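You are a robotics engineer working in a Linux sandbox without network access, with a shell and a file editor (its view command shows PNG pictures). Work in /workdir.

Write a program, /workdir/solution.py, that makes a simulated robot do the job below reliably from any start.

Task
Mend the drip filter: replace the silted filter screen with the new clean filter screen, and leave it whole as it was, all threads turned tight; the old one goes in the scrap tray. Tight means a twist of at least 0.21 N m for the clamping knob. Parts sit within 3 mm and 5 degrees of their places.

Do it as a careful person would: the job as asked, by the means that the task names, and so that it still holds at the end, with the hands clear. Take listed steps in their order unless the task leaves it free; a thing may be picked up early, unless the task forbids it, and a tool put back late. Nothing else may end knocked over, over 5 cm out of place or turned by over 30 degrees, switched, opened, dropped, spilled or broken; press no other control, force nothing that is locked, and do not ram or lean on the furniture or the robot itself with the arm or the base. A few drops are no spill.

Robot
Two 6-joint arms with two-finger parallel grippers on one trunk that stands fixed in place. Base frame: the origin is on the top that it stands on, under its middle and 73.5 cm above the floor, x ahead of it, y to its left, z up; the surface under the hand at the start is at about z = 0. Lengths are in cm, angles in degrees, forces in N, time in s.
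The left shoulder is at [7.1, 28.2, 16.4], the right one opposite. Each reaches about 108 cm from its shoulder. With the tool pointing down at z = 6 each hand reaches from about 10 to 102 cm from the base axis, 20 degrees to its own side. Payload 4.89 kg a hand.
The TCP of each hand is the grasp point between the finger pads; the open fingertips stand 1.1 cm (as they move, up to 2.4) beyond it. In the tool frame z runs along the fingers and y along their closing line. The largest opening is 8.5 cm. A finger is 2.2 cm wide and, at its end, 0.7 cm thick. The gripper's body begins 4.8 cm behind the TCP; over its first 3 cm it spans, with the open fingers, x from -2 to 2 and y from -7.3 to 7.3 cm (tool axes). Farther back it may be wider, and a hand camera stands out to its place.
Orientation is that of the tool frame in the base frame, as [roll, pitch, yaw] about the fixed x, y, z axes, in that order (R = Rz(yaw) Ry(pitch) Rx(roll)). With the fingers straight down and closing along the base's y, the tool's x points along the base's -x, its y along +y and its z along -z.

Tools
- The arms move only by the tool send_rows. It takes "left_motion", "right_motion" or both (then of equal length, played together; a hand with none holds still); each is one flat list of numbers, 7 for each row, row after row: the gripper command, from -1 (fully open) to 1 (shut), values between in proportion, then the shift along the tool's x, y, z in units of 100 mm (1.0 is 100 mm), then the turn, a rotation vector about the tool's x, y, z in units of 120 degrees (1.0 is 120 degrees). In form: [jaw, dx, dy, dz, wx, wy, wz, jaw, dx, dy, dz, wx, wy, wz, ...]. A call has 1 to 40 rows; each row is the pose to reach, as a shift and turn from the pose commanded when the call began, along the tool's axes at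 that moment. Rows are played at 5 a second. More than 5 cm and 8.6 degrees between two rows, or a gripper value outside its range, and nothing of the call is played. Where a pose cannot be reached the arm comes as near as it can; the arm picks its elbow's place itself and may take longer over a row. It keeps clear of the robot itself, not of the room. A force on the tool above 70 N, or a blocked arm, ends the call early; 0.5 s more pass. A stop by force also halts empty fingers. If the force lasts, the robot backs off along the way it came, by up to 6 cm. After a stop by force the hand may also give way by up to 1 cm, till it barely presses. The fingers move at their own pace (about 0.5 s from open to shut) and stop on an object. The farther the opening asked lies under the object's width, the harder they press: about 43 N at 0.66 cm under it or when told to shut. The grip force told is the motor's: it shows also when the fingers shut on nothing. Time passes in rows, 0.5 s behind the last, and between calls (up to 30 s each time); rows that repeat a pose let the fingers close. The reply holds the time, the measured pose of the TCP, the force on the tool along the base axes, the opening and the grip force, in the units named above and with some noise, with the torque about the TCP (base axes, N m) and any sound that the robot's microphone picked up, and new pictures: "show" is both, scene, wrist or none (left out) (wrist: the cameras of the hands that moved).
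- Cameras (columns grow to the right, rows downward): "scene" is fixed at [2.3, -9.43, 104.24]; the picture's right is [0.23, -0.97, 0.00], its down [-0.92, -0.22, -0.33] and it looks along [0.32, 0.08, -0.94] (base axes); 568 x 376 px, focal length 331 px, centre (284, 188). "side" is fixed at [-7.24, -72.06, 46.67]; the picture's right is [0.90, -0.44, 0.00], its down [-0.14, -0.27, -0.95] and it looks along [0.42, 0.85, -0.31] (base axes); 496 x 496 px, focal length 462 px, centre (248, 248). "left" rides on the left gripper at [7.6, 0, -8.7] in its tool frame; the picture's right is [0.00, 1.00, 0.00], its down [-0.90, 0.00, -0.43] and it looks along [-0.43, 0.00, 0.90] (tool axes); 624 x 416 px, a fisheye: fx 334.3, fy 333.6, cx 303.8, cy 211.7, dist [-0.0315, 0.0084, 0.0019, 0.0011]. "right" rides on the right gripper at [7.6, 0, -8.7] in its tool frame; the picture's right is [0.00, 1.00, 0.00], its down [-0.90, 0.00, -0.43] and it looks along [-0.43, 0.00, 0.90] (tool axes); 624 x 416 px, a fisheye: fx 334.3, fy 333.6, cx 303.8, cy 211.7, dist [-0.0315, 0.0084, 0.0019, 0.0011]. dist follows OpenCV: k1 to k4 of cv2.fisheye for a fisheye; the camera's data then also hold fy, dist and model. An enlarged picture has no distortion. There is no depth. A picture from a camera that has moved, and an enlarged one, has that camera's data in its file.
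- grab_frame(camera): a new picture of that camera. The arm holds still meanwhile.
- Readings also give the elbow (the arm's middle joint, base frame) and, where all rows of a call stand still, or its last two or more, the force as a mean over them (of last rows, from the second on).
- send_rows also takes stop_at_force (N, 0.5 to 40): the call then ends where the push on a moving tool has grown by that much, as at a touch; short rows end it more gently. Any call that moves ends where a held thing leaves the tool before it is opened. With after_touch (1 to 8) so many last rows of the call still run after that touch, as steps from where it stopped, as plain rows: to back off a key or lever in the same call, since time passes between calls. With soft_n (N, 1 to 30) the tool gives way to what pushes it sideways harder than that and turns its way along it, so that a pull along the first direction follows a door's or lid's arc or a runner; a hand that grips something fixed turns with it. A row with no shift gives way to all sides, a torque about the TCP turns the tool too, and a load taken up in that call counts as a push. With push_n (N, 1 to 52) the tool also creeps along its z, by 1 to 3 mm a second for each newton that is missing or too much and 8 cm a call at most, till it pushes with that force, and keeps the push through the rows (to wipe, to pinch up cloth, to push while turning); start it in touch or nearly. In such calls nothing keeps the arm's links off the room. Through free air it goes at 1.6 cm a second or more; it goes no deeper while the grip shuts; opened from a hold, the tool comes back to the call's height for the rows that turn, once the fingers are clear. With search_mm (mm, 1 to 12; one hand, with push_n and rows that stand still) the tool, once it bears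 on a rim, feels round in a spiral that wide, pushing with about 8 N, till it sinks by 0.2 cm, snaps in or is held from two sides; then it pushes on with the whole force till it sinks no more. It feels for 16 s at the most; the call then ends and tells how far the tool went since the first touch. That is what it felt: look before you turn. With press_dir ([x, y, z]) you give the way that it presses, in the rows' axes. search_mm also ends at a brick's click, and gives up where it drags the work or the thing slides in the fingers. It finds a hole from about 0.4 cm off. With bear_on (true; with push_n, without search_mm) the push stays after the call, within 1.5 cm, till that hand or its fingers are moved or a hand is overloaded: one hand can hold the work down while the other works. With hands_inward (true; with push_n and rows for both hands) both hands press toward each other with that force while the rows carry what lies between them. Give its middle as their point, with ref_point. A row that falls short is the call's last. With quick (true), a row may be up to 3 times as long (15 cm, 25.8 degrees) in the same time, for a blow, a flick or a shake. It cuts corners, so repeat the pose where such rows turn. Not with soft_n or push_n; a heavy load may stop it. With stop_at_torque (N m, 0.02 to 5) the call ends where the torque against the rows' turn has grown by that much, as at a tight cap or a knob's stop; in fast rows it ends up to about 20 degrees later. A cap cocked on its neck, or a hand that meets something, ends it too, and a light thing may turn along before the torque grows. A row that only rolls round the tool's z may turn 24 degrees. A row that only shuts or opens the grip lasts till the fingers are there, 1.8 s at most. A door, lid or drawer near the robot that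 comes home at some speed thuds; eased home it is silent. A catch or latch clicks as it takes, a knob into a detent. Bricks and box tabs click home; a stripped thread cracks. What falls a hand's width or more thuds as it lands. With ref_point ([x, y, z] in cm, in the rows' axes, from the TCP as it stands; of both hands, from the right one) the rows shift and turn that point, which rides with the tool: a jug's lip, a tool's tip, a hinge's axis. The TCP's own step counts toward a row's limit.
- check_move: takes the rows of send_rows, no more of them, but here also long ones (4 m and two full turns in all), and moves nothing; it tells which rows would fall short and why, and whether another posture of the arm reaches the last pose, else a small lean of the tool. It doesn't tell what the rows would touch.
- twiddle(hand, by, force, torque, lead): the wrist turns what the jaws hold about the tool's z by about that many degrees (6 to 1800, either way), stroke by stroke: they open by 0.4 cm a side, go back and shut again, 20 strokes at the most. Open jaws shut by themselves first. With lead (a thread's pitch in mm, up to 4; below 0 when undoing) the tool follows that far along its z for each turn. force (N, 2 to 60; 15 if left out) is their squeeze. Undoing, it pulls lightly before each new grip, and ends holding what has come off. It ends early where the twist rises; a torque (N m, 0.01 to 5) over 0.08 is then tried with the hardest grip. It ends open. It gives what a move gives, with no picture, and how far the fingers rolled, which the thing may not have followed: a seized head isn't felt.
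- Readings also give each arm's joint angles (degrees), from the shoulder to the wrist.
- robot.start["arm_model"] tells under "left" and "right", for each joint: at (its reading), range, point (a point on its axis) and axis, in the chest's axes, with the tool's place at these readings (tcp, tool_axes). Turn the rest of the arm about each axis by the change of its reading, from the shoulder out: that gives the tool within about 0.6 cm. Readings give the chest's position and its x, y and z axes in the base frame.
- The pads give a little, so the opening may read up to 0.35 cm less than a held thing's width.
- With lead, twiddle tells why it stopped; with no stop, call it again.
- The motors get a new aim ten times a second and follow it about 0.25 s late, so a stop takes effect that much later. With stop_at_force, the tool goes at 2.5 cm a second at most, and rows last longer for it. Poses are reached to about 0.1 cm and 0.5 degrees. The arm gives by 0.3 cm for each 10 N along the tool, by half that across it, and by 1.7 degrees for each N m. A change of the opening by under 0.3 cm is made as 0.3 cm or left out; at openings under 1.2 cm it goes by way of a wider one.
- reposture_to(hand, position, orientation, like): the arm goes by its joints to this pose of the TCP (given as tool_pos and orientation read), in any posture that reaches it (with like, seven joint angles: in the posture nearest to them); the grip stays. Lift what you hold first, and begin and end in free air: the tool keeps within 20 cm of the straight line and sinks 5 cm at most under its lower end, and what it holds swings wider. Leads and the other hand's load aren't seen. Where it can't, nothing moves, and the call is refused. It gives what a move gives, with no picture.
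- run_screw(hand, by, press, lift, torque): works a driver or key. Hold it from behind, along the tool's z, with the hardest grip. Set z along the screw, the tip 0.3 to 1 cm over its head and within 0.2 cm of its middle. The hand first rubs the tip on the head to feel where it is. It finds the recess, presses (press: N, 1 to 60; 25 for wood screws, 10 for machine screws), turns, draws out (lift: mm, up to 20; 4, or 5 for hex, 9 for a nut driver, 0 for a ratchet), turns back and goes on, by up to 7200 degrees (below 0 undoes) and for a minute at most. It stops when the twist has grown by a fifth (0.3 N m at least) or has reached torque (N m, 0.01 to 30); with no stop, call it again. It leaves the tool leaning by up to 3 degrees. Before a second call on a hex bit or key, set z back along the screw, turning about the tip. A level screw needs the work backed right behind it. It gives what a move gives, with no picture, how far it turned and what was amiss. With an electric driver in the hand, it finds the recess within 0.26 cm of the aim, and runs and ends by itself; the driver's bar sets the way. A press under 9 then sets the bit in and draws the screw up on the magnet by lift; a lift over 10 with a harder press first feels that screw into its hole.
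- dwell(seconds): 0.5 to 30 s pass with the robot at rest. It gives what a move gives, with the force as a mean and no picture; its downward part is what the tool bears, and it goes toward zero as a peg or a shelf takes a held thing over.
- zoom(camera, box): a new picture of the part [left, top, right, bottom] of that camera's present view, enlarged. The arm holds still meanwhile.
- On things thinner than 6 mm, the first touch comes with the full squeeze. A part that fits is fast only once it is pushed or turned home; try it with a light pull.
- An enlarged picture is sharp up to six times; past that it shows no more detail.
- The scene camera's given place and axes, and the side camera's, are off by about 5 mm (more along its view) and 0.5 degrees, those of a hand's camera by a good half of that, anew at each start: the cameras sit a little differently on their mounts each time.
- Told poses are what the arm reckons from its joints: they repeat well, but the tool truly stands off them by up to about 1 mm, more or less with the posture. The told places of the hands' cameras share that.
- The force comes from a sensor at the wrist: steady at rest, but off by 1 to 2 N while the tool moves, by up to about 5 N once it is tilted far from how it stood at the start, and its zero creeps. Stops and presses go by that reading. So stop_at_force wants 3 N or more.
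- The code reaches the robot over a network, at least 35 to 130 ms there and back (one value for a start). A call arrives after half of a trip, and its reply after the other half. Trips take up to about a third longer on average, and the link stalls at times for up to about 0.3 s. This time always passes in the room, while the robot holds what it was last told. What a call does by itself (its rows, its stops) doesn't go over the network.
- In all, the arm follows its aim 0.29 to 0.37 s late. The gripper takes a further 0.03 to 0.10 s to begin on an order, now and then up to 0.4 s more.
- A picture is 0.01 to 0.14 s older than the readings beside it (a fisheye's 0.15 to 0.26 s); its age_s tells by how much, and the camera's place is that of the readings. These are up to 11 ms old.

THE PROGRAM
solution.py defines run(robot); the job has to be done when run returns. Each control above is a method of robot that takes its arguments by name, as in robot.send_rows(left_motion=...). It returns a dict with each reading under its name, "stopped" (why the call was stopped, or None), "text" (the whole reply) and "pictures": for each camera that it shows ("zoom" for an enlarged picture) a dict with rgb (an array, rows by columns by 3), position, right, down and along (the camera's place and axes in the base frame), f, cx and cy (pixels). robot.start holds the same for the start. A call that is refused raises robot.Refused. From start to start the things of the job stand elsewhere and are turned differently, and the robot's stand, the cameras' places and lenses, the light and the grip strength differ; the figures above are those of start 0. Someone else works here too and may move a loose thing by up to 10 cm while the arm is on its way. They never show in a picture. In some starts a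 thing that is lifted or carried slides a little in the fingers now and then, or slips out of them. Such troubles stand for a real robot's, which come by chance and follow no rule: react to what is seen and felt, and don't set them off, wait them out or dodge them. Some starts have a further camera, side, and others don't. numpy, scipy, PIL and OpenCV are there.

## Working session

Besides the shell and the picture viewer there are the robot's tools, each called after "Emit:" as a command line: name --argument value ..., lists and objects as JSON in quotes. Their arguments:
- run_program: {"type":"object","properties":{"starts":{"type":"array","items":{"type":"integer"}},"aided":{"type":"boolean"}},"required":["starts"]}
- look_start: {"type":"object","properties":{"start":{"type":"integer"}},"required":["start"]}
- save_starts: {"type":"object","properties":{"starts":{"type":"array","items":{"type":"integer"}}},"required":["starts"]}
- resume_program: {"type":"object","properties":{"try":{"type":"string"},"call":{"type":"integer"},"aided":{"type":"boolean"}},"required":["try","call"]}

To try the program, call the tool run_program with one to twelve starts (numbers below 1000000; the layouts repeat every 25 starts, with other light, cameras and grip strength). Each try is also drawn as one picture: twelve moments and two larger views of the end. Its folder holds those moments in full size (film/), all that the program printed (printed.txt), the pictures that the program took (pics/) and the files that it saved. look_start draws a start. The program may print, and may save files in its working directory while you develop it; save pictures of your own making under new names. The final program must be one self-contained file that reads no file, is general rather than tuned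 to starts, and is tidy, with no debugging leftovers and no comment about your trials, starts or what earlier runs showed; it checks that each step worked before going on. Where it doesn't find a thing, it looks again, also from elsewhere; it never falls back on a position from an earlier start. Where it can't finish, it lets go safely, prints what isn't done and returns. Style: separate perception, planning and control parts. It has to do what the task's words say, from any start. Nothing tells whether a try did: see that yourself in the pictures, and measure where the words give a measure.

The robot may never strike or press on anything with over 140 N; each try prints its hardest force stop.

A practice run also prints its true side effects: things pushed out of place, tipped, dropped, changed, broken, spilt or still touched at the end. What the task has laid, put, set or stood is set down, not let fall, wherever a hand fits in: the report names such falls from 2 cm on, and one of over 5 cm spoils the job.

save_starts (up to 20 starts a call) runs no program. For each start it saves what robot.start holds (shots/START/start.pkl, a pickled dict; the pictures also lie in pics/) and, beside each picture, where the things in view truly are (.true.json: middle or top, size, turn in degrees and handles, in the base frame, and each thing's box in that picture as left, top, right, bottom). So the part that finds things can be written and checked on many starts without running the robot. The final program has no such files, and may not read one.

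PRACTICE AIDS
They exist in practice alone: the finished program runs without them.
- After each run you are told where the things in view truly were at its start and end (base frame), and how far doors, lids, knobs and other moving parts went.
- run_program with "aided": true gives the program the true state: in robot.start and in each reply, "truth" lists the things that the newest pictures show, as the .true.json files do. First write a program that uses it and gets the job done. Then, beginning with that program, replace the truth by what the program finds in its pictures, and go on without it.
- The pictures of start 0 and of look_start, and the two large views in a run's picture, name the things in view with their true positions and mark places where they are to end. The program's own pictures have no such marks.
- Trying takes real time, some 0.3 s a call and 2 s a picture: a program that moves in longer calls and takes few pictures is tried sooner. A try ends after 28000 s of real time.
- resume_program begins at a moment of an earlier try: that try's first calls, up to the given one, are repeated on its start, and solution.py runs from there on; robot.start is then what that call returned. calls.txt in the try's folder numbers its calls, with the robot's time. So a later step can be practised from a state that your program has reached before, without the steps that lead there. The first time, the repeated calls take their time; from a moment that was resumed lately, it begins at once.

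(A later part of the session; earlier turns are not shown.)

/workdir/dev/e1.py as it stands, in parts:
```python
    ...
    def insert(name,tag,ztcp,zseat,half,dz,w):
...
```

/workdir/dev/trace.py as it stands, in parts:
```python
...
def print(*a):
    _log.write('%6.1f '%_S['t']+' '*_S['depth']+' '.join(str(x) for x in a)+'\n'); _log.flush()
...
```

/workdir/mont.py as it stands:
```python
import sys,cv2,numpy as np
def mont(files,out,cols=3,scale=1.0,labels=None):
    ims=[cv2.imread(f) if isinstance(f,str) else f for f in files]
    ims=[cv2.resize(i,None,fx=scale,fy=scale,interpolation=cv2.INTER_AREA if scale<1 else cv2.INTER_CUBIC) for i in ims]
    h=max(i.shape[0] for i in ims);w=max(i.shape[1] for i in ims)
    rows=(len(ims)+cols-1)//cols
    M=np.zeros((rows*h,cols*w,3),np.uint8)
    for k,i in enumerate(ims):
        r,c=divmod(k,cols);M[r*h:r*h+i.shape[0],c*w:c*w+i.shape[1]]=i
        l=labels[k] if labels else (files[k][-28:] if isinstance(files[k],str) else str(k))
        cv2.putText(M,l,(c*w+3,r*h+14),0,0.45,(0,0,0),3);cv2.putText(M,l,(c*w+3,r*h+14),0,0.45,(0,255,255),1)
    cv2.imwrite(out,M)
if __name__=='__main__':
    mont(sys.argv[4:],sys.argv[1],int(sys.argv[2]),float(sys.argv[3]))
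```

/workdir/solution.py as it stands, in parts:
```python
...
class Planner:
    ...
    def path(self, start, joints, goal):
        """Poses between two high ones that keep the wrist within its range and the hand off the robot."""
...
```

Emit:
run_program --starts '[212,213,214,215,216,217,218,219,220,221,222,223]'

```text
start 212: the program ran to its end; ended at 606 s after 372 calls; force stops 0; side effects: none; picture: runs/025_start212/film.png
truly, at the start (base frame, cm): filter head middle [33.0, 11.6, 9.4], turned -76.0 degrees; clean filter screen middle [19.0, -6.9, 4.9], turned -29.0 degrees; filter housing middle [33.0, 11.6, 11.6], turned -76.0 degrees; clamping knob middle [33.0, 11.6, 17.5], turned -76.0 degrees; filter scrap top [37.4, -25.5, 1.3], turned -95.0 degrees; drip filter leaflet middle [64.3, -6.8, 13.3], turned -90.0 degrees; scrap tray middle [37.4, -25.5, 2.2], turned -95.0 degrees
truly, at the end (base frame, cm): filter head middle [33.0, 11.6, 9.4], turned -76.0 degrees; clean filter screen middle [33.0, 11.6, 10.4], turned -44.0 degrees; filter housing middle [33.0, 11.5, 11.5], turned -68.0 degrees; clamping knob middle [33.0, 11.6, 17.5], turned -80.0 degrees; silted filter screen middle [37.3, -25.6, 5.3], turned -84.0 degrees; filter scrap top [37.4, -25.5, 1.3], turned -95.0 degrees
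Done: clear the other arm away.
Done: find the things.
Done: calibrate the camera.
Done: take off the clamping knob.
Done: take off the housing.
Done: take off the pressure cone.
Done: put the silted screen in the scrap tray.
Done: fit the clean screen.
Done: fit the pressure cone.
Done: fit the housing.
Done: screw the clamping knob tight.
Done: see that the silted screen is still in the tray.
The filter is mended.

start 213: the program ran to its end; ended at 859 s after 540 calls; force stops 0; side effects: none; picture: runs/025_start213/film.png
truly, at the start (base frame, cm): filter head middle [38.4, 8.5, 9.4], turned -149.0 degrees; clean filter screen middle [21.1, -6.6, 4.9], turned 153.0 degrees; filter housing middle [38.4, 8.5, 11.6], turned -149.0 degrees; clamping knob middle [38.4, 8.5, 17.5], turned -149.0 degrees; filter scrap top [41.9, -27.4, 1.3], turned -91.0 degrees; drip filter leaflet middle [64.6, -9.3, 13.3], turned -89.0 degrees; scrap tray middle [41.9, -27.4, 2.2], turned -91.0 degrees
truly, at the end (base frame, cm): filter head middle [38.4, 8.5, 9.4], turned -149.0 degrees; clean filter screen middle [38.4, 8.5, 10.4], turned 153.0 degrees; filter housing middle [38.5, 8.5, 11.5], turned -155.0 degrees; clamping knob middle [38.4, 8.5, 17.5], turned 102.0 degrees; silted filter screen middle [41.0, -26.2, 5.3], turned -148.0 degrees; filter scrap top [41.9, -27.4, 1.3], turned -91.0 degrees
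Done: clear the other arm away.
Done: find the things.
Done: calibrate the camera.
While trying to take off the clamping knob: the part slipped out of the fingers.
Done: take off the clamping knob.
Done: take off the housing.
While trying to take off the pressure cone: the part slipped out of the fingers.
Done: take off the pressure cone.
Done: put the silted screen in the scrap tray.
Done: fit the clean screen.
Done: fit the pressure cone.
While trying to fit the housing: the housing did not sit well in the fingers.
Done: fit the housing.
Done: screw the clamping knob tight.
Done: see that the silted screen is still in the tray.
The filter is mended.

start 214: the program ran to its end; ended at 660 s after 377 calls; force stops 0; side effects: none; picture: runs/025_start214/film.png
truly, at the start (base frame, cm): filter head middle [32.7, 17.8, 9.4], turned -128.0 degrees; clean filter screen middle [29.6, -10.5, 4.9], turned -13.0 degrees; filter housing middle [32.7, 17.8, 11.6], turned -128.0 degrees; clamping knob middle [32.7, 17.8, 17.5], turned -128.0 degrees; filter scrap top [18.9, -5.7, 1.3], turned -9.0 degrees; drip filter leaflet middle [61.5, 3.0, 13.3], turned -91.0 degrees; basil seed tin lid middle [66.0, 59.2, 1.8], turned 95.0 degrees; basil seed tin middle [66.0, 59.2, 1.0], turned 95.0 degrees; filter parts board middle [31.6, 14.4, 0.5], turned -90.0 degrees
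truly, at the end (base frame, cm): filter head middle [32.7, 17.8, 9.4], turned -128.0 degrees; clean filter screen middle [32.7, 17.8, 10.4], turned -13.0 degrees; filter housing middle [32.7, 17.8, 11.5], turned -128.0 degrees; clamping knob middle [32.7, 17.8, 17.5], turned -119.0 degrees; silted filter screen middle [19.0, -6.0, 5.3], turned -129.0 degrees; filter parts board middle [31.6, 14.4, 0.5], turned -90.0 degrees; drip filter leaflet middle [61.5, 3.0, 13.3], turned -91.0 degrees
Done: clear the other arm away.
Done: find the things.
Done: calibrate the camera.
Done: take off the clamping knob.
Done: take off the housing.
Done: take off the pressure cone.
Done: put the silted screen in the scrap tray.
Done: fit the clean screen.
Done: fit the pressure cone.
Done: fit the housing.
While trying to screw the clamping knob tight: the clamping knob is no longer where it was.
Done: screw the clamping knob tight.
Done: see that the silted screen is still in the tray.
The filter is mended.

start 215: the program ran to its end; ended at 599 s after 386 calls; force stops 0; side effects: none; picture: runs/025_start215/film.png
truly, at the start (base frame, cm): filter head middle [30.9, 22.2, 9.4], turned -97.0 degrees; clean filter screen middle [25.2, -8.7, 4.9], turned -47.0 degrees; filter housing middle [30.9, 22.2, 11.6], turned -97.0 degrees; clamping knob middle [30.9, 22.2, 17.5], turned -97.0 degrees; filter scrap top [37.5, -6.2, 1.3], turned 97.0 degrees; drip filter leaflet middle [63.7, -4.9, 13.3], turned -89.0 degrees; scrap tray middle [37.5, -6.2, 2.2], turned 97.0 degrees
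truly, at the end (base frame, cm): filter head middle [30.9, 22.2, 9.4], turned -97.0 degrees; clean filter screen middle [31.0, 22.2, 10.4], turned -46.0 degrees; filter housing middle [30.9, 22.2, 11.5], turned -97.0 degrees; clamping knob middle [30.9, 22.2, 17.5], turned -107.0 degrees; silted filter screen middle [37.5, -6.3, 5.3], turned -96.0 degrees; filter scrap top [37.5, -6.2, 1.3], turned 97.0 degrees; filter parts board middle [34.0, 14.1, 0.5], turned -89.0 degrees
Done: clear the other arm away.
Done: find the things.
Done: calibrate the camera.
Done: take off the clamping knob.
Done: take off the housing.
Done: take off the pressure cone.
Done: put the silted screen in the scrap tray.
Done: fit the clean screen.
While trying to fit the pressure cone: the pressure cone is no longer where it was.
Done: fit the pressure cone.
Done: fit the housing.
Done: screw the clamping knob tight.
Done: see that the silted screen is still in the tray.
The filter is mended.

start 216: the program ran to its end; ended at 679 s after 411 calls; force stops 0; side effects: none; picture: runs/025_start216/film.png
truly, at the start (base frame, cm): filter head middle [38.1, 7.8, 9.4], turned -103.0 degrees; clean filter screen middle [22.3, -0.9, 4.9], turned 12.0 degrees; filter housing middle [38.1, 7.8, 11.6], turned -103.0 degrees; clamping knob middle [38.1, 7.8, 17.5], turned -103.0 degrees; filter scrap top [33.1, -19.6, 1.3], turned 34.0 degrees; drip filter leaflet middle [64.3, -6.8, 13.3], turned -90.0 degrees; scrap tray middle [33.1, -19.6, 2.2], turned 34.0 degrees; filter parts board middle [36.2, 8.1, 0.5], turned -91.0 degrees
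truly, at the end (base frame, cm): filter head middle [38.1, 7.9, 9.4], turned -103.0 degrees; clean filter screen middle [38.2, 7.9, 10.4], turned 12.0 degrees; filter housing middle [38.2, 7.8, 11.5], turned -103.0 degrees; clamping knob middle [38.1, 7.9, 17.5], turned -169.0 degrees; silted filter screen middle [33.0, -19.6, 5.3], turned -102.0 degrees; filter scrap top [33.1, -19.6, 1.3], turned 34.0 degrees; filter parts board middle [36.2, 8.1, 0.5], turned -91.0 degrees
Done: clear the other arm away.
Done: find the things.
Done: calibrate the camera.
Done: take off the clamping knob.
Done: take off the housing.
Done: take off the pressure cone.
Done: put the silted screen in the scrap tray.
Done: fit the clean screen.
Done: fit the pressure cone.
While trying to fit the housing: the housing is no longer where it was.
Done: fit the housing.
Done: screw the clamping knob tight.
Done: see that the silted screen is still in the tray.
The filter is mended.

start 217: the program ran to its end; ended at 599 s after 375 calls; force stops 0; side effects: none; picture: runs/025_start217/film.png
truly, at the start (base frame, cm): filter head middle [24.8, 21.8, 9.4], turned -108.0 degrees; clean filter screen middle [15.2, -2.2, 4.9], turned 124.0 degrees; filter housing middle [24.8, 21.8, 11.6], turned -108.0 degrees; clamping knob middle [24.8, 21.8, 17.5], turned -108.0 degrees; filter scrap top [36.8, -18.5, 1.3], turned -91.0 degrees; drip filter leaflet middle [59.3, -11.8, 13.3], turned -90.0 degrees; basil seed tin lid middle [61.0, 54.2, 1.8], turned 95.0 degrees; basil seed tin middle [61.0, 54.2, 1.0], turned 95.0 degrees; scrap tray middle [36.8, -18.5, 2.2], turned -91.0 degrees; filter parts board middle [30.3, 12.6, 0.5], turned -91.0 degrees
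truly, at the end (base frame, cm): filter head middle [24.8, 21.8, 9.4], turned -107.0 degrees; clean filter screen middle [24.8, 21.8, 10.4], turned 109.0 degrees; filter housing middle [24.8, 21.8, 11.5], turned -108.0 degrees; clamping knob middle [24.8, 21.8, 17.5], turned -120.0 degrees; silted filter screen middle [36.7, -18.5, 5.3], turned -107.0 degrees; filter scrap top [36.8, -18.5, 1.3], turned -91.0 degrees; filter parts board middle [30.3, 12.6, 0.5], turned -91.0 degrees
Done: clear the other arm away.
Done: find the things.
Done: calibrate the camera.
Done: take off the clamping knob.
Done: take off the housing.
Done: take off the pressure cone.
Done: put the silted screen in the scrap tray.
Done: fit the clean screen.
Done: fit the pressure cone.
Done: fit the housing.
Done: screw the clamping knob tight.
Done: see that the silted screen is still in the tray.
The filter is mended.

start 218: the program ran to its end; ended at 574 s after 357 calls; force stops 0; side effects: none; picture: runs/025_start218/film.png
truly, at the start (base frame, cm): filter head middle [36.8, 5.6, 9.4], turned -99.0 degrees; clean filter screen middle [24.1, -18.2, 4.9], turned 93.0 degrees; filter housing middle [36.8, 5.6, 11.6], turned -99.0 degrees; clamping knob middle [36.8, 5.6, 17.5], turned -99.0 degrees; filter scrap top [40.8, -24.4, 1.3], turned -92.0 degrees; scrap tray middle [40.8, -24.4, 2.2], turned -92.0 degrees; drip filter leaflet middle [64.3, -6.8, 13.3], turned -90.0 degrees; filter parts board middle [34.9, 6.8, 0.5], turned -92.0 degrees
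truly, at the end (base frame, cm): filter head middle [36.7, 5.6, 9.4], turned -99.0 degrees; clean filter screen middle [36.8, 5.6, 10.4], turned 90.0 degrees; filter housing middle [36.7, 5.7, 11.5], turned -99.0 degrees; clamping knob middle [36.7, 5.6, 17.5], turned -115.0 degrees; silted filter screen middle [40.4, -24.2, 5.3], turned -99.0 degrees; filter scrap top [40.8, -24.5, 1.3], turned -92.0 degrees; filter parts board middle [34.9, 6.8, 0.5], turned -92.0 degrees
Done: clear the other arm away.
Done: find the things.
Done: calibrate the camera.
Done: take off the clamping knob.
Done: take off the housing.
Done: take off the pressure cone.
Done: put the silted screen in the scrap tray.
Done: fit the clean screen.
Done: fit the pressure cone.
Done: fit the housing.
Done: screw the clamping knob tight.
Done: see that the silted screen is still in the tray.
The filter is mended.

start 219: the program ran to its end; ended at 592 s after 357 calls; force stops 0; side effects: none; picture: runs/025_start219/film.png
truly, at the start (base frame, cm): filter head middle [35.5, 12.0, 9.4], turned -149.0 degrees; clean filter screen middle [19.0, -12.9, 4.9], turned 65.0 degrees; filter housing middle [35.5, 12.0, 11.6], turned -149.0 degrees; clamping knob middle [35.5, 12.0, 17.5], turned -149.0 degrees; filter scrap top [39.1, -18.2, 1.3], turned -91.0 degrees; drip filter leaflet middle [63.9, -7.2, 13.3], turned -89.0 degrees; scrap tray middle [39.1, -18.2, 2.2], turned -91.0 degrees; filter parts board middle [32.9, 13.0, 0.5], turned -91.0 degrees
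truly, at the end (base frame, cm): filter head middle [35.5, 12.0, 9.4], turned -148.0 degrees; filter housing middle [35.6, 12.0, 11.5], turned -148.0 degrees; clamping knob middle [35.5, 12.0, 17.5], turned -165.0 degrees; silted filter screen middle [39.1, -18.3, 5.3], turned -148.0 degrees; filter scrap top [39.1, -18.2, 1.3], turned -91.0 degrees; filter parts board middle [32.9, 13.0, 0.5], turned -91.0 degrees
Done: clear the other arm away.
Done: find the things.
Done: calibrate the camera.
Done: take off the clamping knob.
Done: take off the housing.
Done: take off the pressure cone.
Done: put the silted screen in the scrap tray.
Done: fit the clean screen.
Done: fit the pressure cone.
Done: fit the housing.
Done: screw the clamping knob tight.
Done: see that the silted screen is still in the tray.
The filter is mended.

start 220: the program ran to its end; ended at 615 s after 363 calls; force stops 0; side effects: none; picture: runs/025_start220/film.png
truly, at the start (base frame, cm): filter head middle [34.3, 19.5, 9.4], turned -101.0 degrees; clean filter screen middle [33.0, 0.5, 4.9], turned 178.0 degrees; filter housing middle [34.3, 19.5, 11.6], turned -101.0 degrees; clamping knob middle [34.3, 19.5, 17.5], turned -101.0 degrees; filter scrap top [41.5, -12.5, 1.3], turned -88.0 degrees; drip filter leaflet middle [63.8, -9.0, 13.3], turned -92.0 degrees; scrap tray middle [41.5, -12.5, 2.2], turned -88.0 degrees
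truly, at the end (base frame, cm): filter head middle [34.3, 19.5, 9.4], turned -101.0 degrees; clean filter screen middle [34.4, 19.5, 10.4], turned 179.0 degrees; filter housing middle [34.4, 19.5, 11.5], turned -102.0 degrees; clamping knob middle [34.3, 19.5, 17.5], turned -116.0 degrees; silted filter screen middle [41.4, -12.6, 5.3], turned -101.0 degrees; filter scrap top [41.5, -12.5, 1.3], turned -88.0 degrees; filter parts board middle [33.1, 18.2, 0.5], turned -88.0 degrees
Done: clear the other arm away.
Done: find the things.
Done: calibrate the camera.
Done: take off the clamping knob.
Done: take off the housing.
Done: take off the pressure cone.
Done: put the silted screen in the scrap tray.
Done: fit the clean screen.
Done: fit the pressure cone.
Done: fit the housing.
Done: screw the clamping knob tight.
Done: see that the silted screen is still in the tray.
The filter is mended.

start 221: the program ran to its end; ended at 612 s after 375 calls; force stops 0; side effects: none; picture: runs/025_start221/film.png
truly, at the start (base frame, cm): filter head middle [34.6, 20.0, 9.4], turned -53.0 degrees; clean filter screen middle [19.1, 3.5, 4.9], turned 115.0 degrees; filter housing middle [34.6, 20.0, 11.6], turned -53.0 degrees; clamping knob middle [34.6, 20.0, 17.5], turned -53.0 degrees; filter scrap top [40.1, -19.5, 1.3], turned -92.0 degrees; drip filter leaflet middle [64.3, -6.8, 13.3], turned -90.0 degrees; scrap tray middle [40.1, -19.5, 2.2], turned -92.0 degrees; filter parts board middle [34.1, 11.7, 0.5], turned -92.0 degrees
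truly, at the end (base frame, cm): filter head middle [34.6, 20.1, 9.4], turned -52.0 degrees; clean filter screen middle [34.7, 20.1, 10.4], turned 116.0 degrees; filter housing middle [34.6, 20.1, 11.5], turned -51.0 degrees; clamping knob middle [34.6, 20.1, 17.5], turned -67.0 degrees; silted filter screen middle [40.0, -19.6, 5.3], turned -52.0 degrees; filter scrap top [40.0, -19.6, 1.3], turned -92.0 degrees; filter parts board middle [34.1, 11.6, 0.5], turned -92.0 degrees
Done: clear the other arm away.
Done: find the things.
Done: calibrate the camera.
Done: take off the clamping knob.
Done: take off the housing.
Done: take off the pressure cone.
Done: put the silted screen in the scrap tray.
Done: fit the clean screen.
Done: fit the pressure cone.
Done: fit the housing.
Done: screw the clamping knob tight.
Done: see that the silted screen is still in the tray.
The filter is mended.

start 222: the program ran to its end; ended at 577 s after 351 calls; force stops 0; side effects: none; picture: runs/025_start222/film.png
truly, at the start (base frame, cm): filter head middle [38.0, 3.9, 9.4], turned -90.0 degrees; clean filter screen middle [27.4, 5.6, 4.9], turned 15.0 degrees; filter housing middle [38.0, 3.9, 11.6], turned -90.0 degrees; clamping knob middle [38.0, 3.9, 17.5], turned -90.0 degrees; filter scrap top [41.6, -16.5, 1.3], turned -89.0 degrees; drip filter leaflet middle [63.9, -1.2, 13.3], turned -91.0 degrees; scrap tray middle [41.6, -16.5, 2.2], turned -89.0 degrees; filter parts board middle [34.2, 14.4, 0.5], turned -89.0 degrees
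truly, at the end (base frame, cm): filter head middle [38.0, 4.0, 9.4], turned -90.0 degrees; clean filter screen middle [38.1, 3.9, 10.4], turned 15.0 degrees; filter housing middle [38.0, 4.0, 11.5], turned -90.0 degrees; clamping knob middle [38.0, 4.0, 17.5], turned -104.0 degrees; silted filter screen middle [41.5, -16.5, 5.3], turned -90.0 degrees; filter scrap top [41.6, -16.5, 1.3], turned -89.0 degrees; filter parts board middle [34.2, 14.4, 0.5], turned -89.0 degrees
Done: clear the other arm away.
Done: find the things.
Done: calibrate the camera.
Done: take off the clamping knob.
Done: take off the housing.
Done: take off the pressure cone.
Done: put the silted screen in the scrap tray.
Done: fit the clean screen.
Done: fit the pressure cone.
Done: fit the housing.
Done: screw the clamping knob tight.
Done: see that the silted screen is still in the tray.
The filter is mended.

start 223: the program ran to its end; ended at 576 s after 367 calls; force stops 0; side effects: none; picture: runs/025_start223/film.png
truly, at the start (base frame, cm): filter head middle [36.9, 21.0, 9.4], turned -43.0 degrees; clean filter screen middle [28.1, 3.4, 4.9], turned -58.0 degrees; filter housing middle [36.9, 21.0, 11.6], turned -43.0 degrees; clamping knob middle [36.9, 21.0, 17.5], turned -43.0 degrees; filter scrap top [41.9, -16.1, 1.3], turned -89.0 degrees; basil seed tin lid middle [66.0, 59.2, 1.8], turned 95.0 degrees; basil seed tin middle [66.0, 59.2, 1.0], turned 95.0 degrees; drip filter leaflet middle [64.3, -6.8, 13.3], turned -90.0 degrees; scrap tray middle [41.9, -16.1, 2.2], turned -89.0 degrees; filter parts board middle [34.3, 14.8, 0.5], turned -89.0 degrees
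truly, at the end (base frame, cm): filter head middle [36.8, 21.1, 9.4], turned -43.0 degrees; clean filter screen middle [36.9, 21.1, 10.4], turned -58.0 degrees; filter housing middle [36.8, 21.1, 11.5], turned -43.0 degrees; clamping knob middle [36.9, 21.1, 17.5], turned -62.0 degrees; silted filter screen middle [41.8, -16.0, 5.3], turned -44.0 degrees; filter scrap top [41.9, -16.1, 1.3], turned -89.0 degrees; filter parts board middle [34.3, 14.7, 0.5], turned -89.0 degrees
Done: clear the other arm away.
Done: find the things.
Done: calibrate the camera.
Done: take off the clamping knob.
Done: take off the housing.
Done: take off the pressure cone.
Done: put the silted screen in the scrap tray.
Done: fit the clean screen.
Done: fit the pressure cone.
Done: fit the housing.
Done: screw the clamping knob tight.
Done: see that the silted screen is still in the tray.
The filter is mended.
```

```bash
cd /workdir && md5sum solution.py dev/solution_025.py && ls runs/025_start219 runs/025_start219/film && python3 mont.py v/end025.png 4 0.6 runs/025_start*/film/11_*.png; ls runs/025_start219/pics | wc -l
```

```text
40753df6b2c50452f49ef7005f1eb16b  solution.py
40753df6b2c50452f49ef7005f1eb16b  dev/solution_025.py
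runs/025_start219:
calls.txt
film
film.png
pics
printed.txt
solution.py

runs/025_start219/film:
00_0s.png
01_24s.png
02_48s.png
03_86s.png
04_113s.png
05_145s.png
06_186s.png
07_232s.png
08_294s.png
09_405s.png
10_500s.png
11_592s.png
162
```

View /workdir/runs/025_start219/film.png

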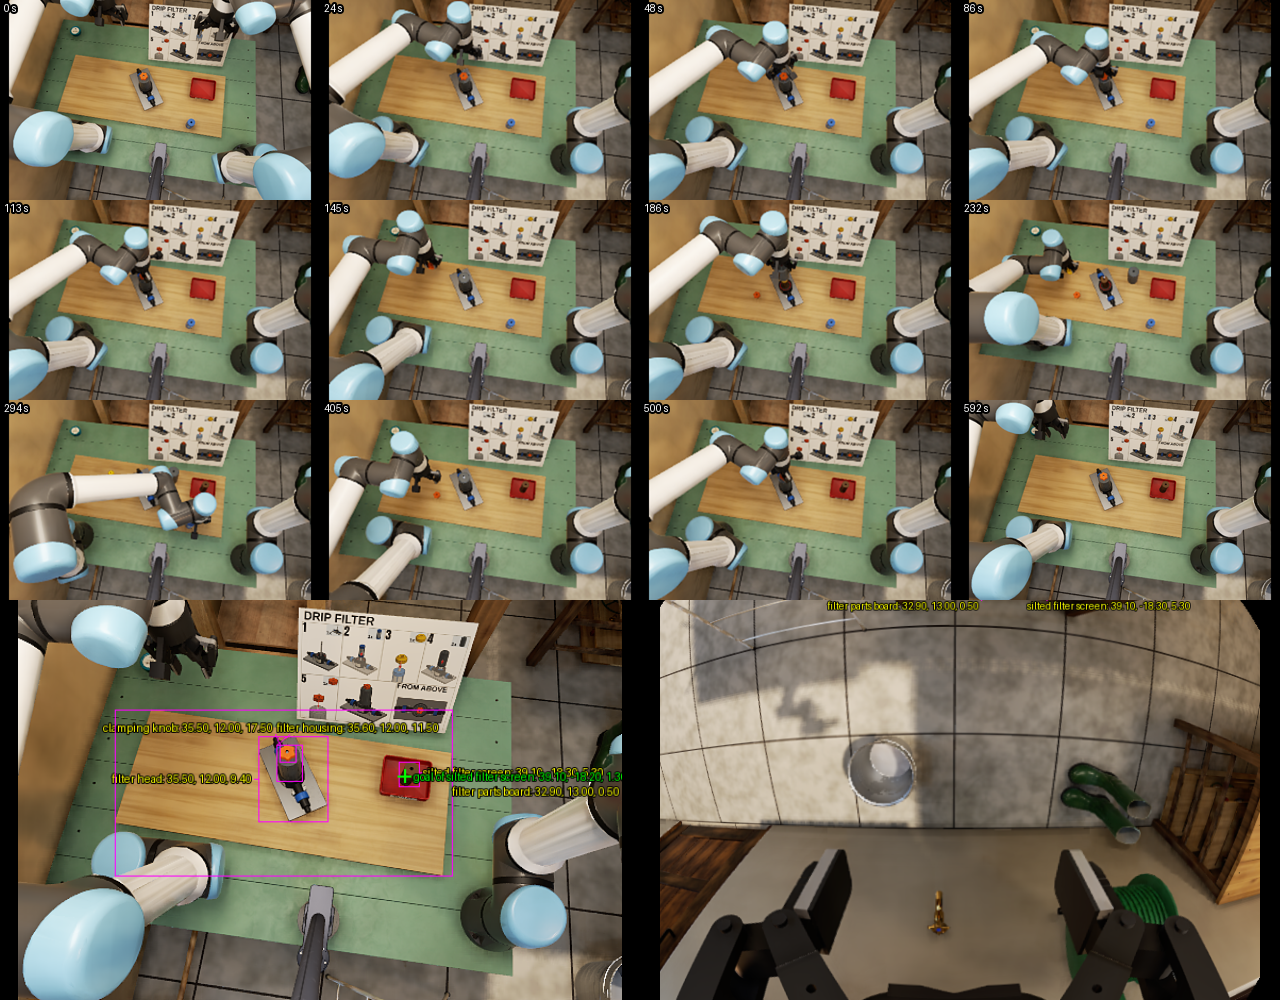

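View /workdir/runs/025_start213/film.png

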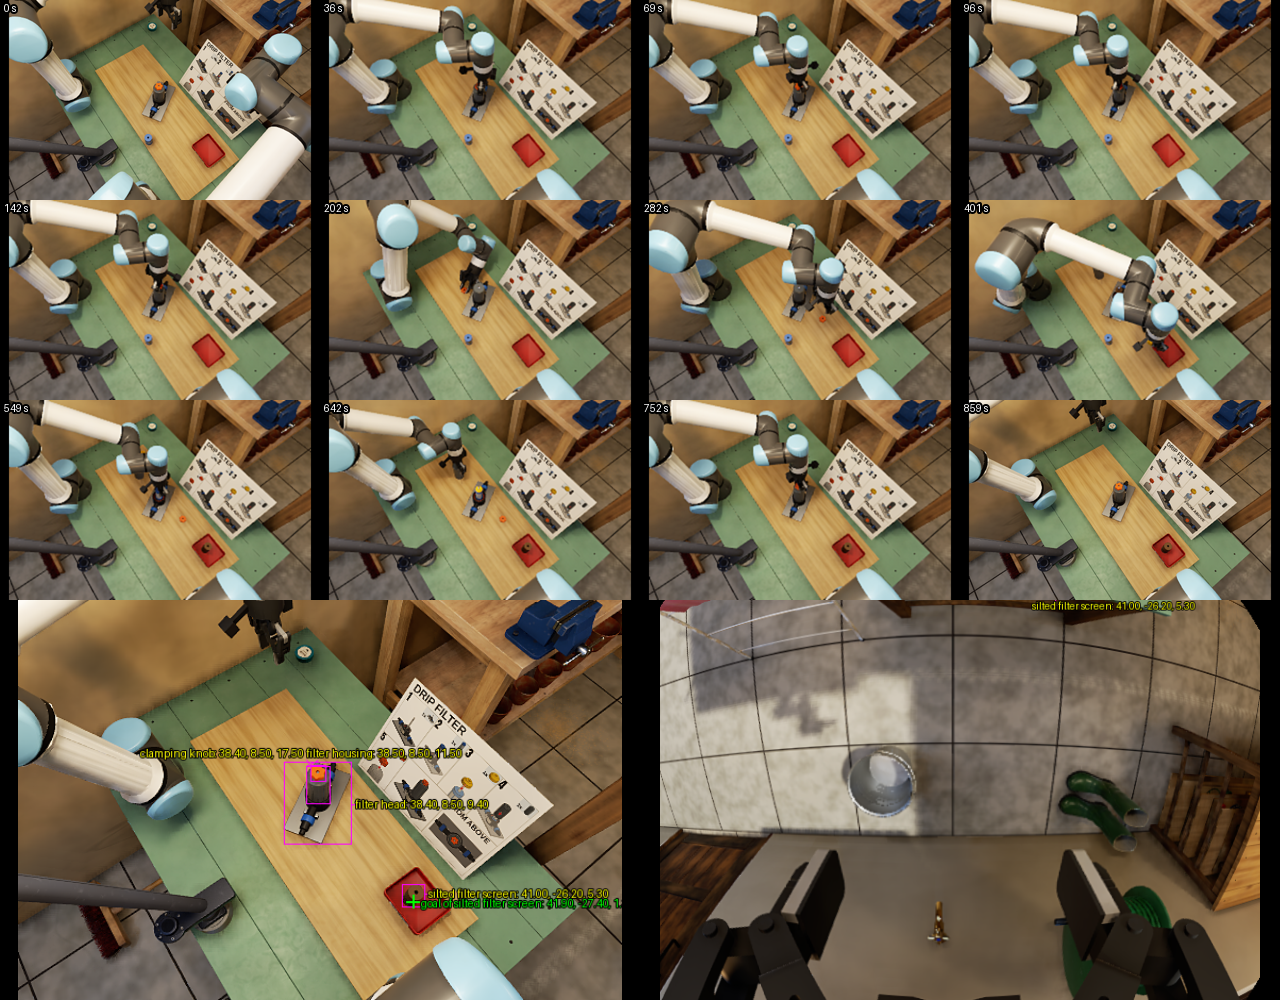

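```bash
cd /workdir && ls runs/025_start219/pics/*.png | tail -45 | xargs -n1 basename | tr '\n' ' '; cat mont.py; python3 mont.py v/p219.png 8 0.35 $(ls runs/025_start219/pics/*.png | tail -40)
```

```text
193_zoom.png 198_zoom.png 201_left.png 202_zoom.png 206_zoom.png 213_zoom.png 216_left.png 220_zoom.png 226_zoom.png 230_zoom.png 233_zoom.png 238_zoom.png 239_zoom.png 242_zoom.png 249_zoom.png 252_zoom.png 256_zoom.png 259_zoom.png 263_zoom.png 266_zoom.png 267_zoom.png 270_zoom.png 276_zoom.png 280_zoom.png 284_zoom.png 287_zoom.png 290_zoom.png 293_zoom.png 294_zoom.png 298_zoom.png 306_zoom.png 311_zoom.png 313_zoom.png 317_zoom.png 320_zoom.png 323_zoom.png 326_zoom.png 327_zoom.png 332_zoom.png 344_zoom.png 347_zoom.png 350_zoom.png 393_zoom.png 396_zoom.png 399_left.png import sys,cv2,numpy as np
def mont(files,out,cols=3,scale=1.0,labels=None):
    ims=[cv2.imread(f) if isinstance(f,str) else f for f in files]
    ims=[cv2.resize(i,None,fx=scale,fy=scale,interpolation=cv2.INTER_AREA if scale<1 else cv2.INTER_CUBIC) for i in ims]
    h=max(i.shape[0] for i in ims);w=max(i.shape[1] for i in ims)
    rows=(len(ims)+cols-1)//cols
    M=np.zeros((rows*h,cols*w,3),np.uint8)
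    for k,i in enumerate(ims):
        r,c=divmod(k,cols);M[r*h:r*h+i.shape[0],c*w:c*w+i.shape[1]]=i
        l=labels[k] if labels else (files[k][-28:] if isinstance(files[k],str) else str(k))
        cv2.putText(M,l,(c*w+3,r*h+14),0,0.45,(0,0,0),3);cv2.putText(M,l,(c*w+3,r*h+14),0,0.45,(0,255,255),1)
    cv2.imwrite(out,M)
if __name__=='__main__':
    mont(sys.argv[4:],sys.argv[1],int(sys.argv[2]),float(sys.argv[3]))
```

View /workdir/v/end025.png

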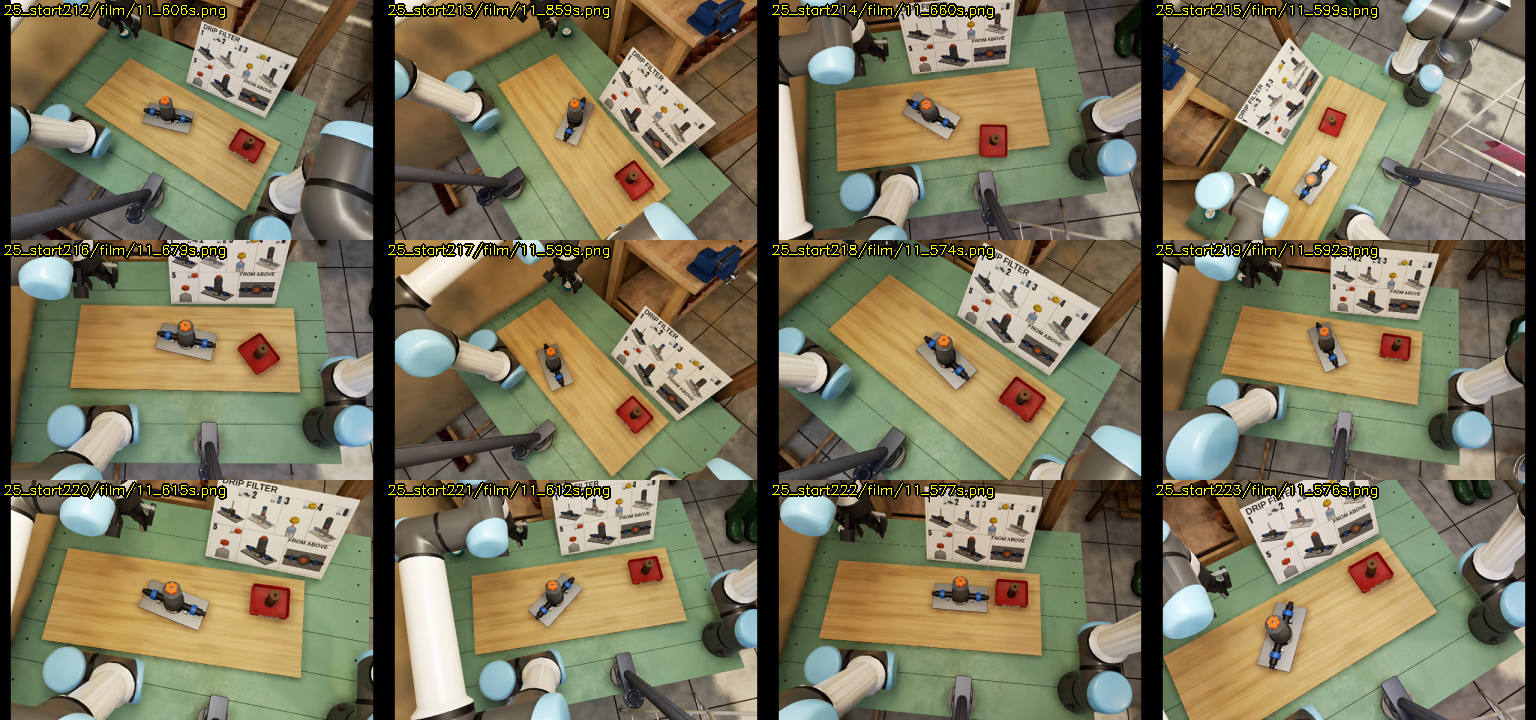

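View /workdir/v/p219.png

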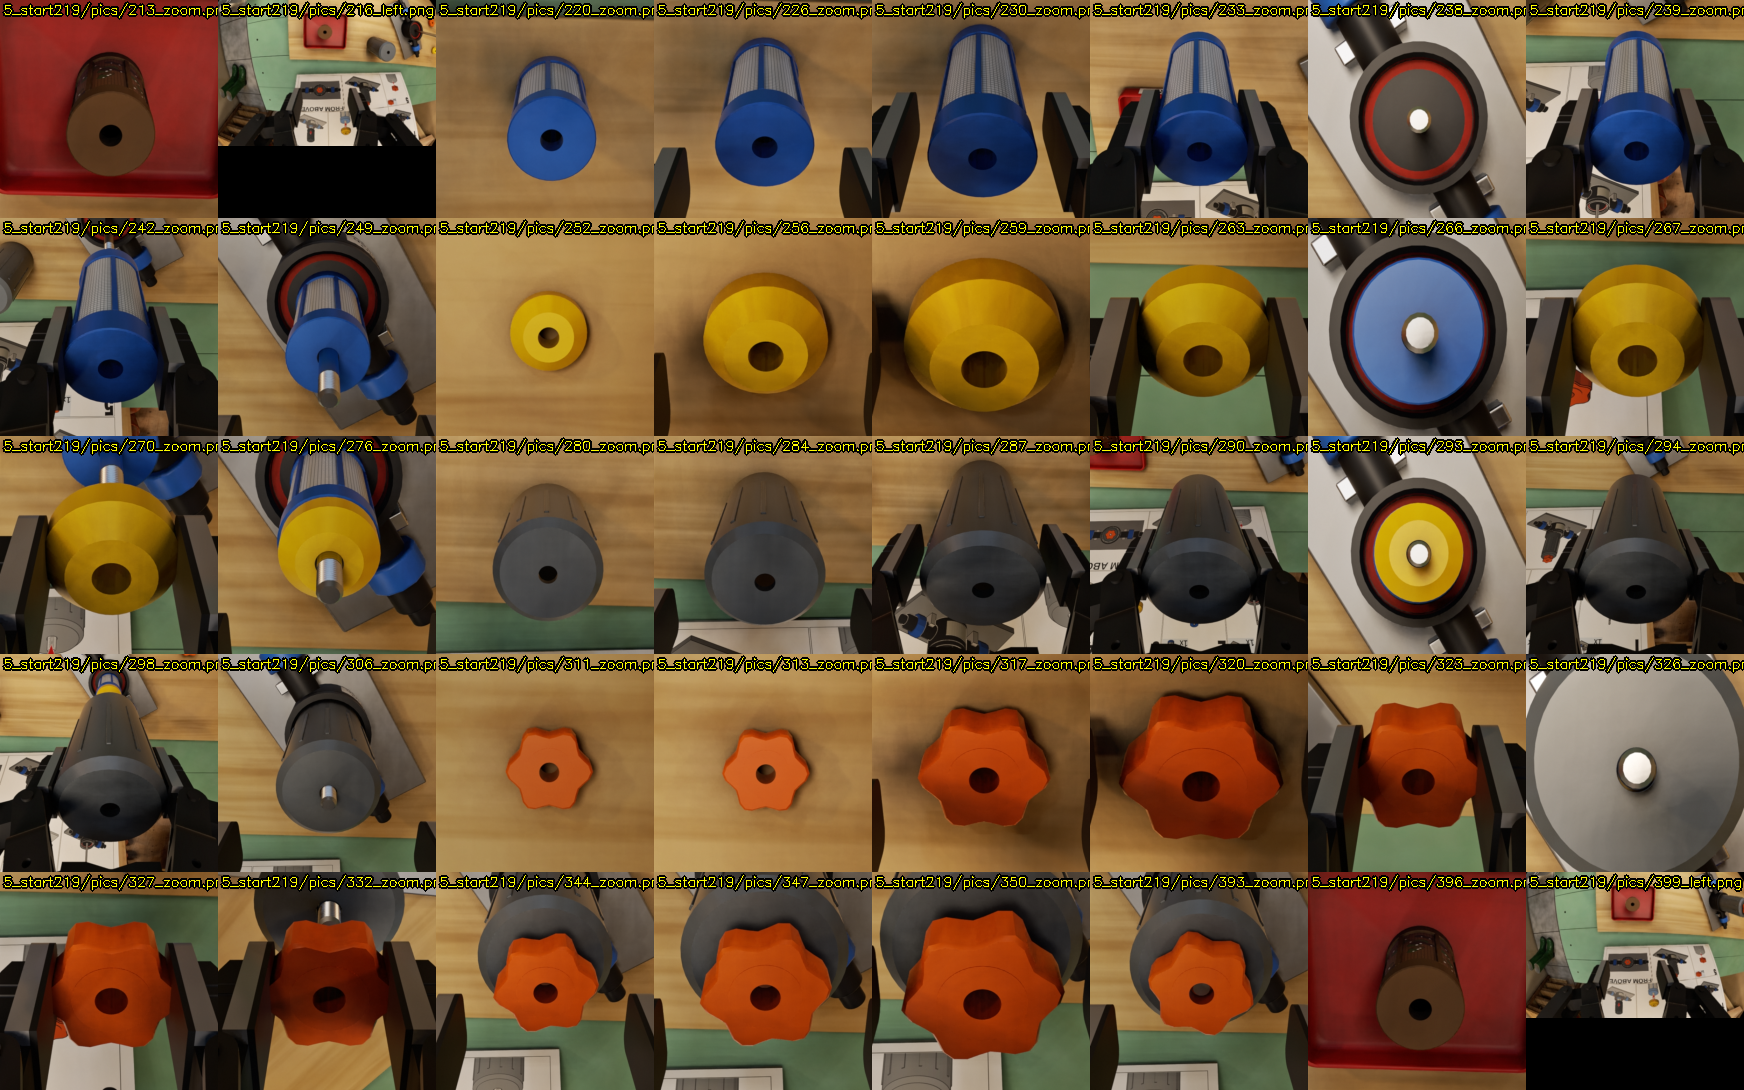

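```bash
cd /workdir && cat dev/torque.py; for s in 213 219 221; do echo == $s; grep -n "twiddle" runs/025_start$s/calls.txt | cut -c1-260; done; tail -3 runs/025_start213/calls.txt | cut -c1-200
```

```text
import numpy as np
def run(robot):
    def rows(jaw,deg,n=4,**k):
        return robot.send_rows(left_motion=[jaw,0,0,0,0,0,deg/120]*n,**k)
    r=rows(-0.2,0); m0=np.mean([rows(-0.2,0,8)['left_moment'][2] for _ in range(4)]); print('open',m0,r['left_gripper_width'])
    r=rows(1,0); print('shut',r['left_moment'],r['left_gripper_width'],r['left_contact_force'])
    def yaw(r): return [t['yaw'] for t in r.get('truth',[]) if t['name']=='clamping knob']
    tot=0; out=[]
    for d in [-0.5]*12+[-2]*6:
        r=rows(1,d,3,show='wrist'); tot+=d
        out.append('%.1f: %.2f %s'%(tot,r['left_moment'][2]-m0,yaw(r)))
    print(' | '.join(out))
    rows(-0.2,0)
== 213
523:523 824.7 s twiddle
524:524 837.5 s twiddle
== 219
341:341 559.6 s twiddle
342:342 572.7 s twiddle
== 221
361:361 581.2 s twiddle
362:362 594.0 s twiddle
538 856.1 s send_rows
539 857.4 s send_rows
540 858.7 s send_rows
```

```bash
cd /workdir && cat > dev/inner.py <<'EOF'
import glob,cv2,numpy as np,sys
sys.path.insert(0,'/workdir')
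from mont import mont
out=[];lab=[]
for d in sorted(glob.glob('runs/025_start*')):
    best=None
    for f in sorted(glob.glob(d+'/pics/*_zoom.png')):
        im=cv2.imread(f); h=cv2.cvtColor(im,cv2.COLOR_BGR2HSV)
        y=((h[...,0]>19)&(h[...,0]<34)&(h[...,1]>150)&(h[...,2]>90)).mean()
        b=((h[...,0]>98)&(h[...,0]<122)&(h[...,1]>120)&(h[...,2]>50)).mean()
        if 0.09<y<0.25 and b>0.04: best=f
    print(d,best)
    if best: out.append(cv2.resize(cv2.imread(best),(300,300))); lab.append(d[-8:]+' '+best[-12:-9])
mont(out,'v/inner025.png',6,1.0,lab)
EOF
python3 dev/inner.py; cp dev/torque.py solution.py
```

```text
runs/025_start212 runs/025_start212/pics/290_zoom.png
runs/025_start213 runs/025_start213/pics/433_zoom.png
runs/025_start214 runs/025_start214/pics/288_zoom.png
runs/025_start215 runs/025_start215/pics/312_zoom.png
runs/025_start216 runs/025_start216/pics/297_zoom.png
runs/025_start217 runs/025_start217/pics/280_zoom.png
runs/025_start218 runs/025_start218/pics/279_zoom.png
runs/025_start219 runs/025_start219/pics/276_zoom.png
runs/025_start220 runs/025_start220/pics/277_zoom.png
runs/025_start221 runs/025_start221/pics/305_zoom.png
runs/025_start222 runs/025_start222/pics/270_zoom.png
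runs/025_start223 runs/025_start223/pics/286_zoom.png
```

Emit:
resume_program --try "025_start213" --call 524 --aided true

```text
start 213: the program ran to its end; ended at 875 s after 25 calls; force stops 0; side effects: none; picture: runs/026_start213/film.png
truly, at the start (base frame, cm): filter head middle [38.4, 8.5, 9.4], turned -149.0 degrees; clean filter screen middle [21.1, -6.6, 4.9], turned 153.0 degrees; filter housing middle [38.4, 8.5, 11.6], turned -149.0 degrees; clamping knob middle [38.4, 8.5, 17.5], turned -149.0 degrees; filter scrap top [41.9, -27.4, 1.3], turned -91.0 degrees; drip filter leaflet middle [64.6, -9.3, 13.3], turned -89.0 degrees; scrap tray middle [41.9, -27.4, 2.2], turned -91.0 degrees
truly, at the end (base frame, cm): filter head middle [38.4, 8.5, 9.4], turned -149.0 degrees; clean filter screen middle [38.4, 8.5, 10.4], turned 153.0 degrees; filter housing middle [38.5, 8.5, 11.6], turned -155.0 degrees; clamping knob middle [38.4, 8.5, 17.5], turned 120.0 degrees; silted filter screen middle [41.0, -26.2, 5.3], turned -148.0 degrees; filter scrap top [41.9, -27.4, 1.3], turned -91.0 degrees; filter parts board middle [35.5, 3.7, 0.5], turned -91.0 degrees; drip filter leaflet middle [64.6, -9.3, 13.3], turned -89.0 degrees; scrap tray middle [41.9, -27.4, 2.2], turned -91.0 degrees
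open -0.0125 5.08
shut [0.37, 0.19, -0.21] 3.16 [0.9, -0.4, 0.9]
-0.5: -0.27 [102.0] | -1.0: -0.20 [103.0] | -1.5: -0.29 [103.0] | -2.0: -0.29 [104.0] | -2.5: -0.12 [104.0] | -3.0: -0.05 [105.0] | -3.5: -0.13 [105.0] | -4.0: -0.36 [106.0] | -4.5: -0.13 [106.0] | -5.0: -0.12 [107.0] | -5.5: -0.30 [107.0] | -6.0: -0.27 [108.0] | -8.0: -0.25 [110.0] | -10.0: -0.16 [112.0] | -12.0: -0.19 [114.0] | -14.0: -0.10 [116.0] | -16.0: -0.03 [118.0] | -18.0: -0.14 [120.0]
```

```bash
cd /workdir && cp dev/solution_025.py solution.py && md5sum solution.py && for s in 212 213 214 215 216 217 218 219 220 221 222 223; do echo -n "$s: "; grep "twiddle" runs/025_start$s/calls.txt | tr '\n' ';'; echo; done; ls dev
```

```text
40753df6b2c50452f49ef7005f1eb16b  solution.py
212: 357 575.5 s twiddle;358 587.5 s twiddle;
213: 523 824.7 s twiddle;524 837.5 s twiddle;
214: 362 628.2 s twiddle;363 640.8 s twiddle;
215: 370 568.4 s twiddle;371 580.3 s twiddle;
216: 395 646.2 s twiddle;396 658.9 s twiddle;
217: 360 568.0 s twiddle;361 580.8 s twiddle;
218: 341 543.9 s twiddle;342 555.7 s twiddle;
219: 341 559.6 s twiddle;342 572.7 s twiddle;
220: 347 581.9 s twiddle;348 595.1 s twiddle;
221: 361 581.2 s twiddle;362 594.0 s twiddle;
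222: 336 548.0 s twiddle;337 560.2 s twiddle;
223: 353 547.0 s twiddle;354 559.6 s twiddle;
cal.pkl
col.py
devlog.py
dims.py
dims2.py
dims3.py
e1.py
e2.py
env.py
inner.py
lib0.py
shapes0.py
show.py
solution_019.py
solution_025.py
st.py
sub.py
t1.py
t10.py
t11.py
t12.py
t13.py
t14.py
t15.py
t16.py
t17.py
t18.py
t19.py
t2.py
t20.py
t21.py
t3.py
t4.py
t5.py
t6.py
t7.py
t8.py
t9.py
torque.py
trace.py
x1.py
x2.py
x3.py
x5.py
x6.py
x7.py
```

View /workdir/v/inner025.png

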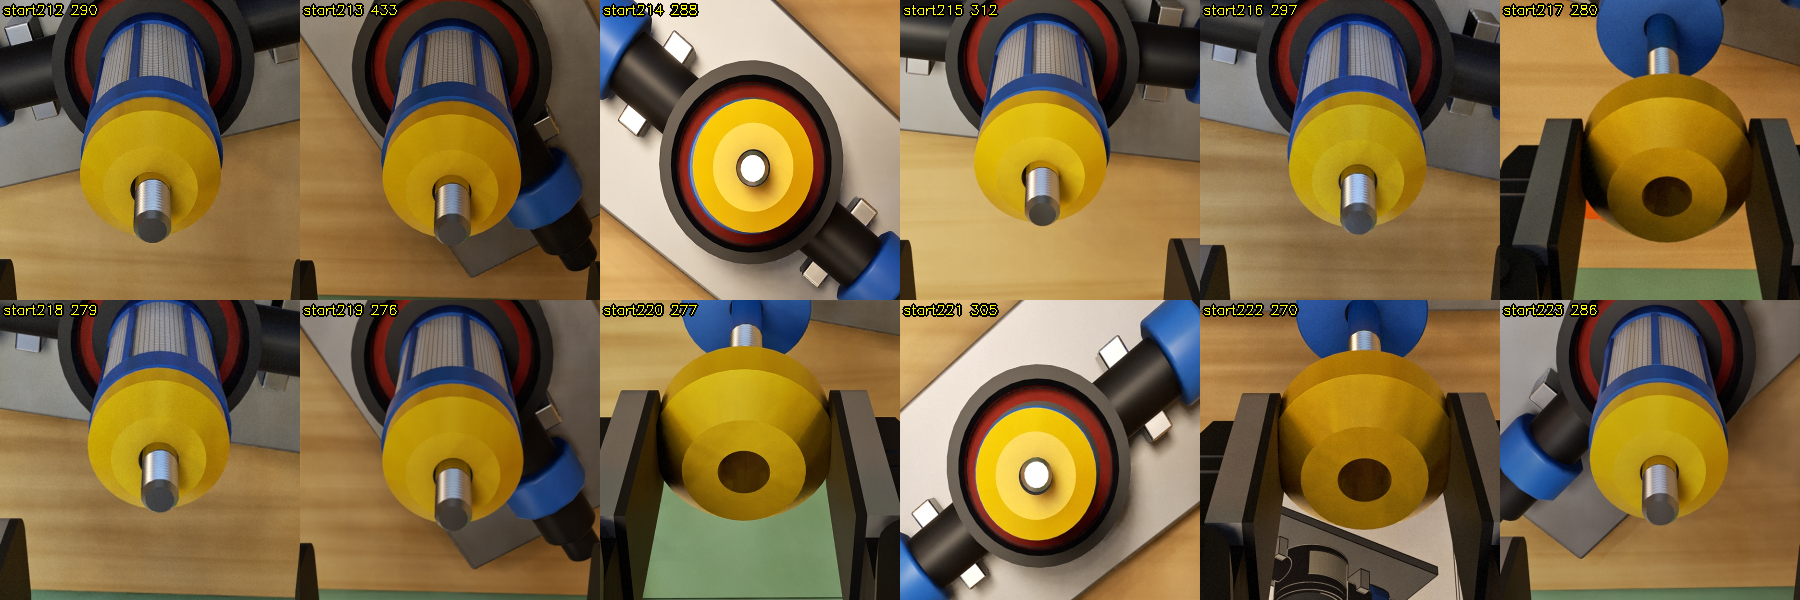

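```bash
cd /workdir && cat > dev/torque2.py <<'EOF'
import numpy as np
def run(robot):
    def rows(jaw,deg,n=4,**k):
        return robot.send_rows(left_motion=[jaw,0,0,0,0,0,deg/120]*n,**k)
    def mz(jaw,n=4):
        v=[rows(jaw,0,2)['left_moment'][2] for _ in range(n)]
        return np.mean(v),np.std(v)
    def yaw(r): return [t['yaw'] for t in r.get('truth',[]) if t['name']=='clamping knob']
    rows(-0.2,0); m0,s0=mz(-0.2,12); print('open %.3f sd %.3f'%(m0,s0))
    r=rows(1,0,show='wrist'); m,s=mz(1); print('shut %.2f sd %.2f'%(m-m0,s),yaw(r))
    tot=0; out=[]
    for d in [0.3]*10:
        r=rows(1,d,2,show='wrist'); tot+=d; m,s=mz(1,3)
        out.append('%.1f: %.2f/%.2f %s'%(tot,r['left_moment'][2]-m0,m-m0,yaw(r)))
    print('tighten',' | '.join(out)); out=[]
    for d in [-3]*6+[-6]*7:
        r=rows(1,d,2,show='wrist'); tot+=d; m,s=mz(1,3)
        out.append('%.0f: %.2f/%.2f %s'%(tot,r['left_moment'][2]-m0,m-m0,yaw(r)))
    print('undo',' | '.join(out))
    rows(-0.2,0)
EOF
f=""; for p in 217:280 220:277 222:270; do s=${p%:*}; n=${p#*:}; f="$f $(ls runs/025_start$s/pics/*_zoom.png | grep -A1 "/${n}_zoom" | tail -1)"; done; python3 mont.py v/inner025b.png 3 0.5 $f; cp dev/torque2.py solution.py
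```

```text
(no output)
```

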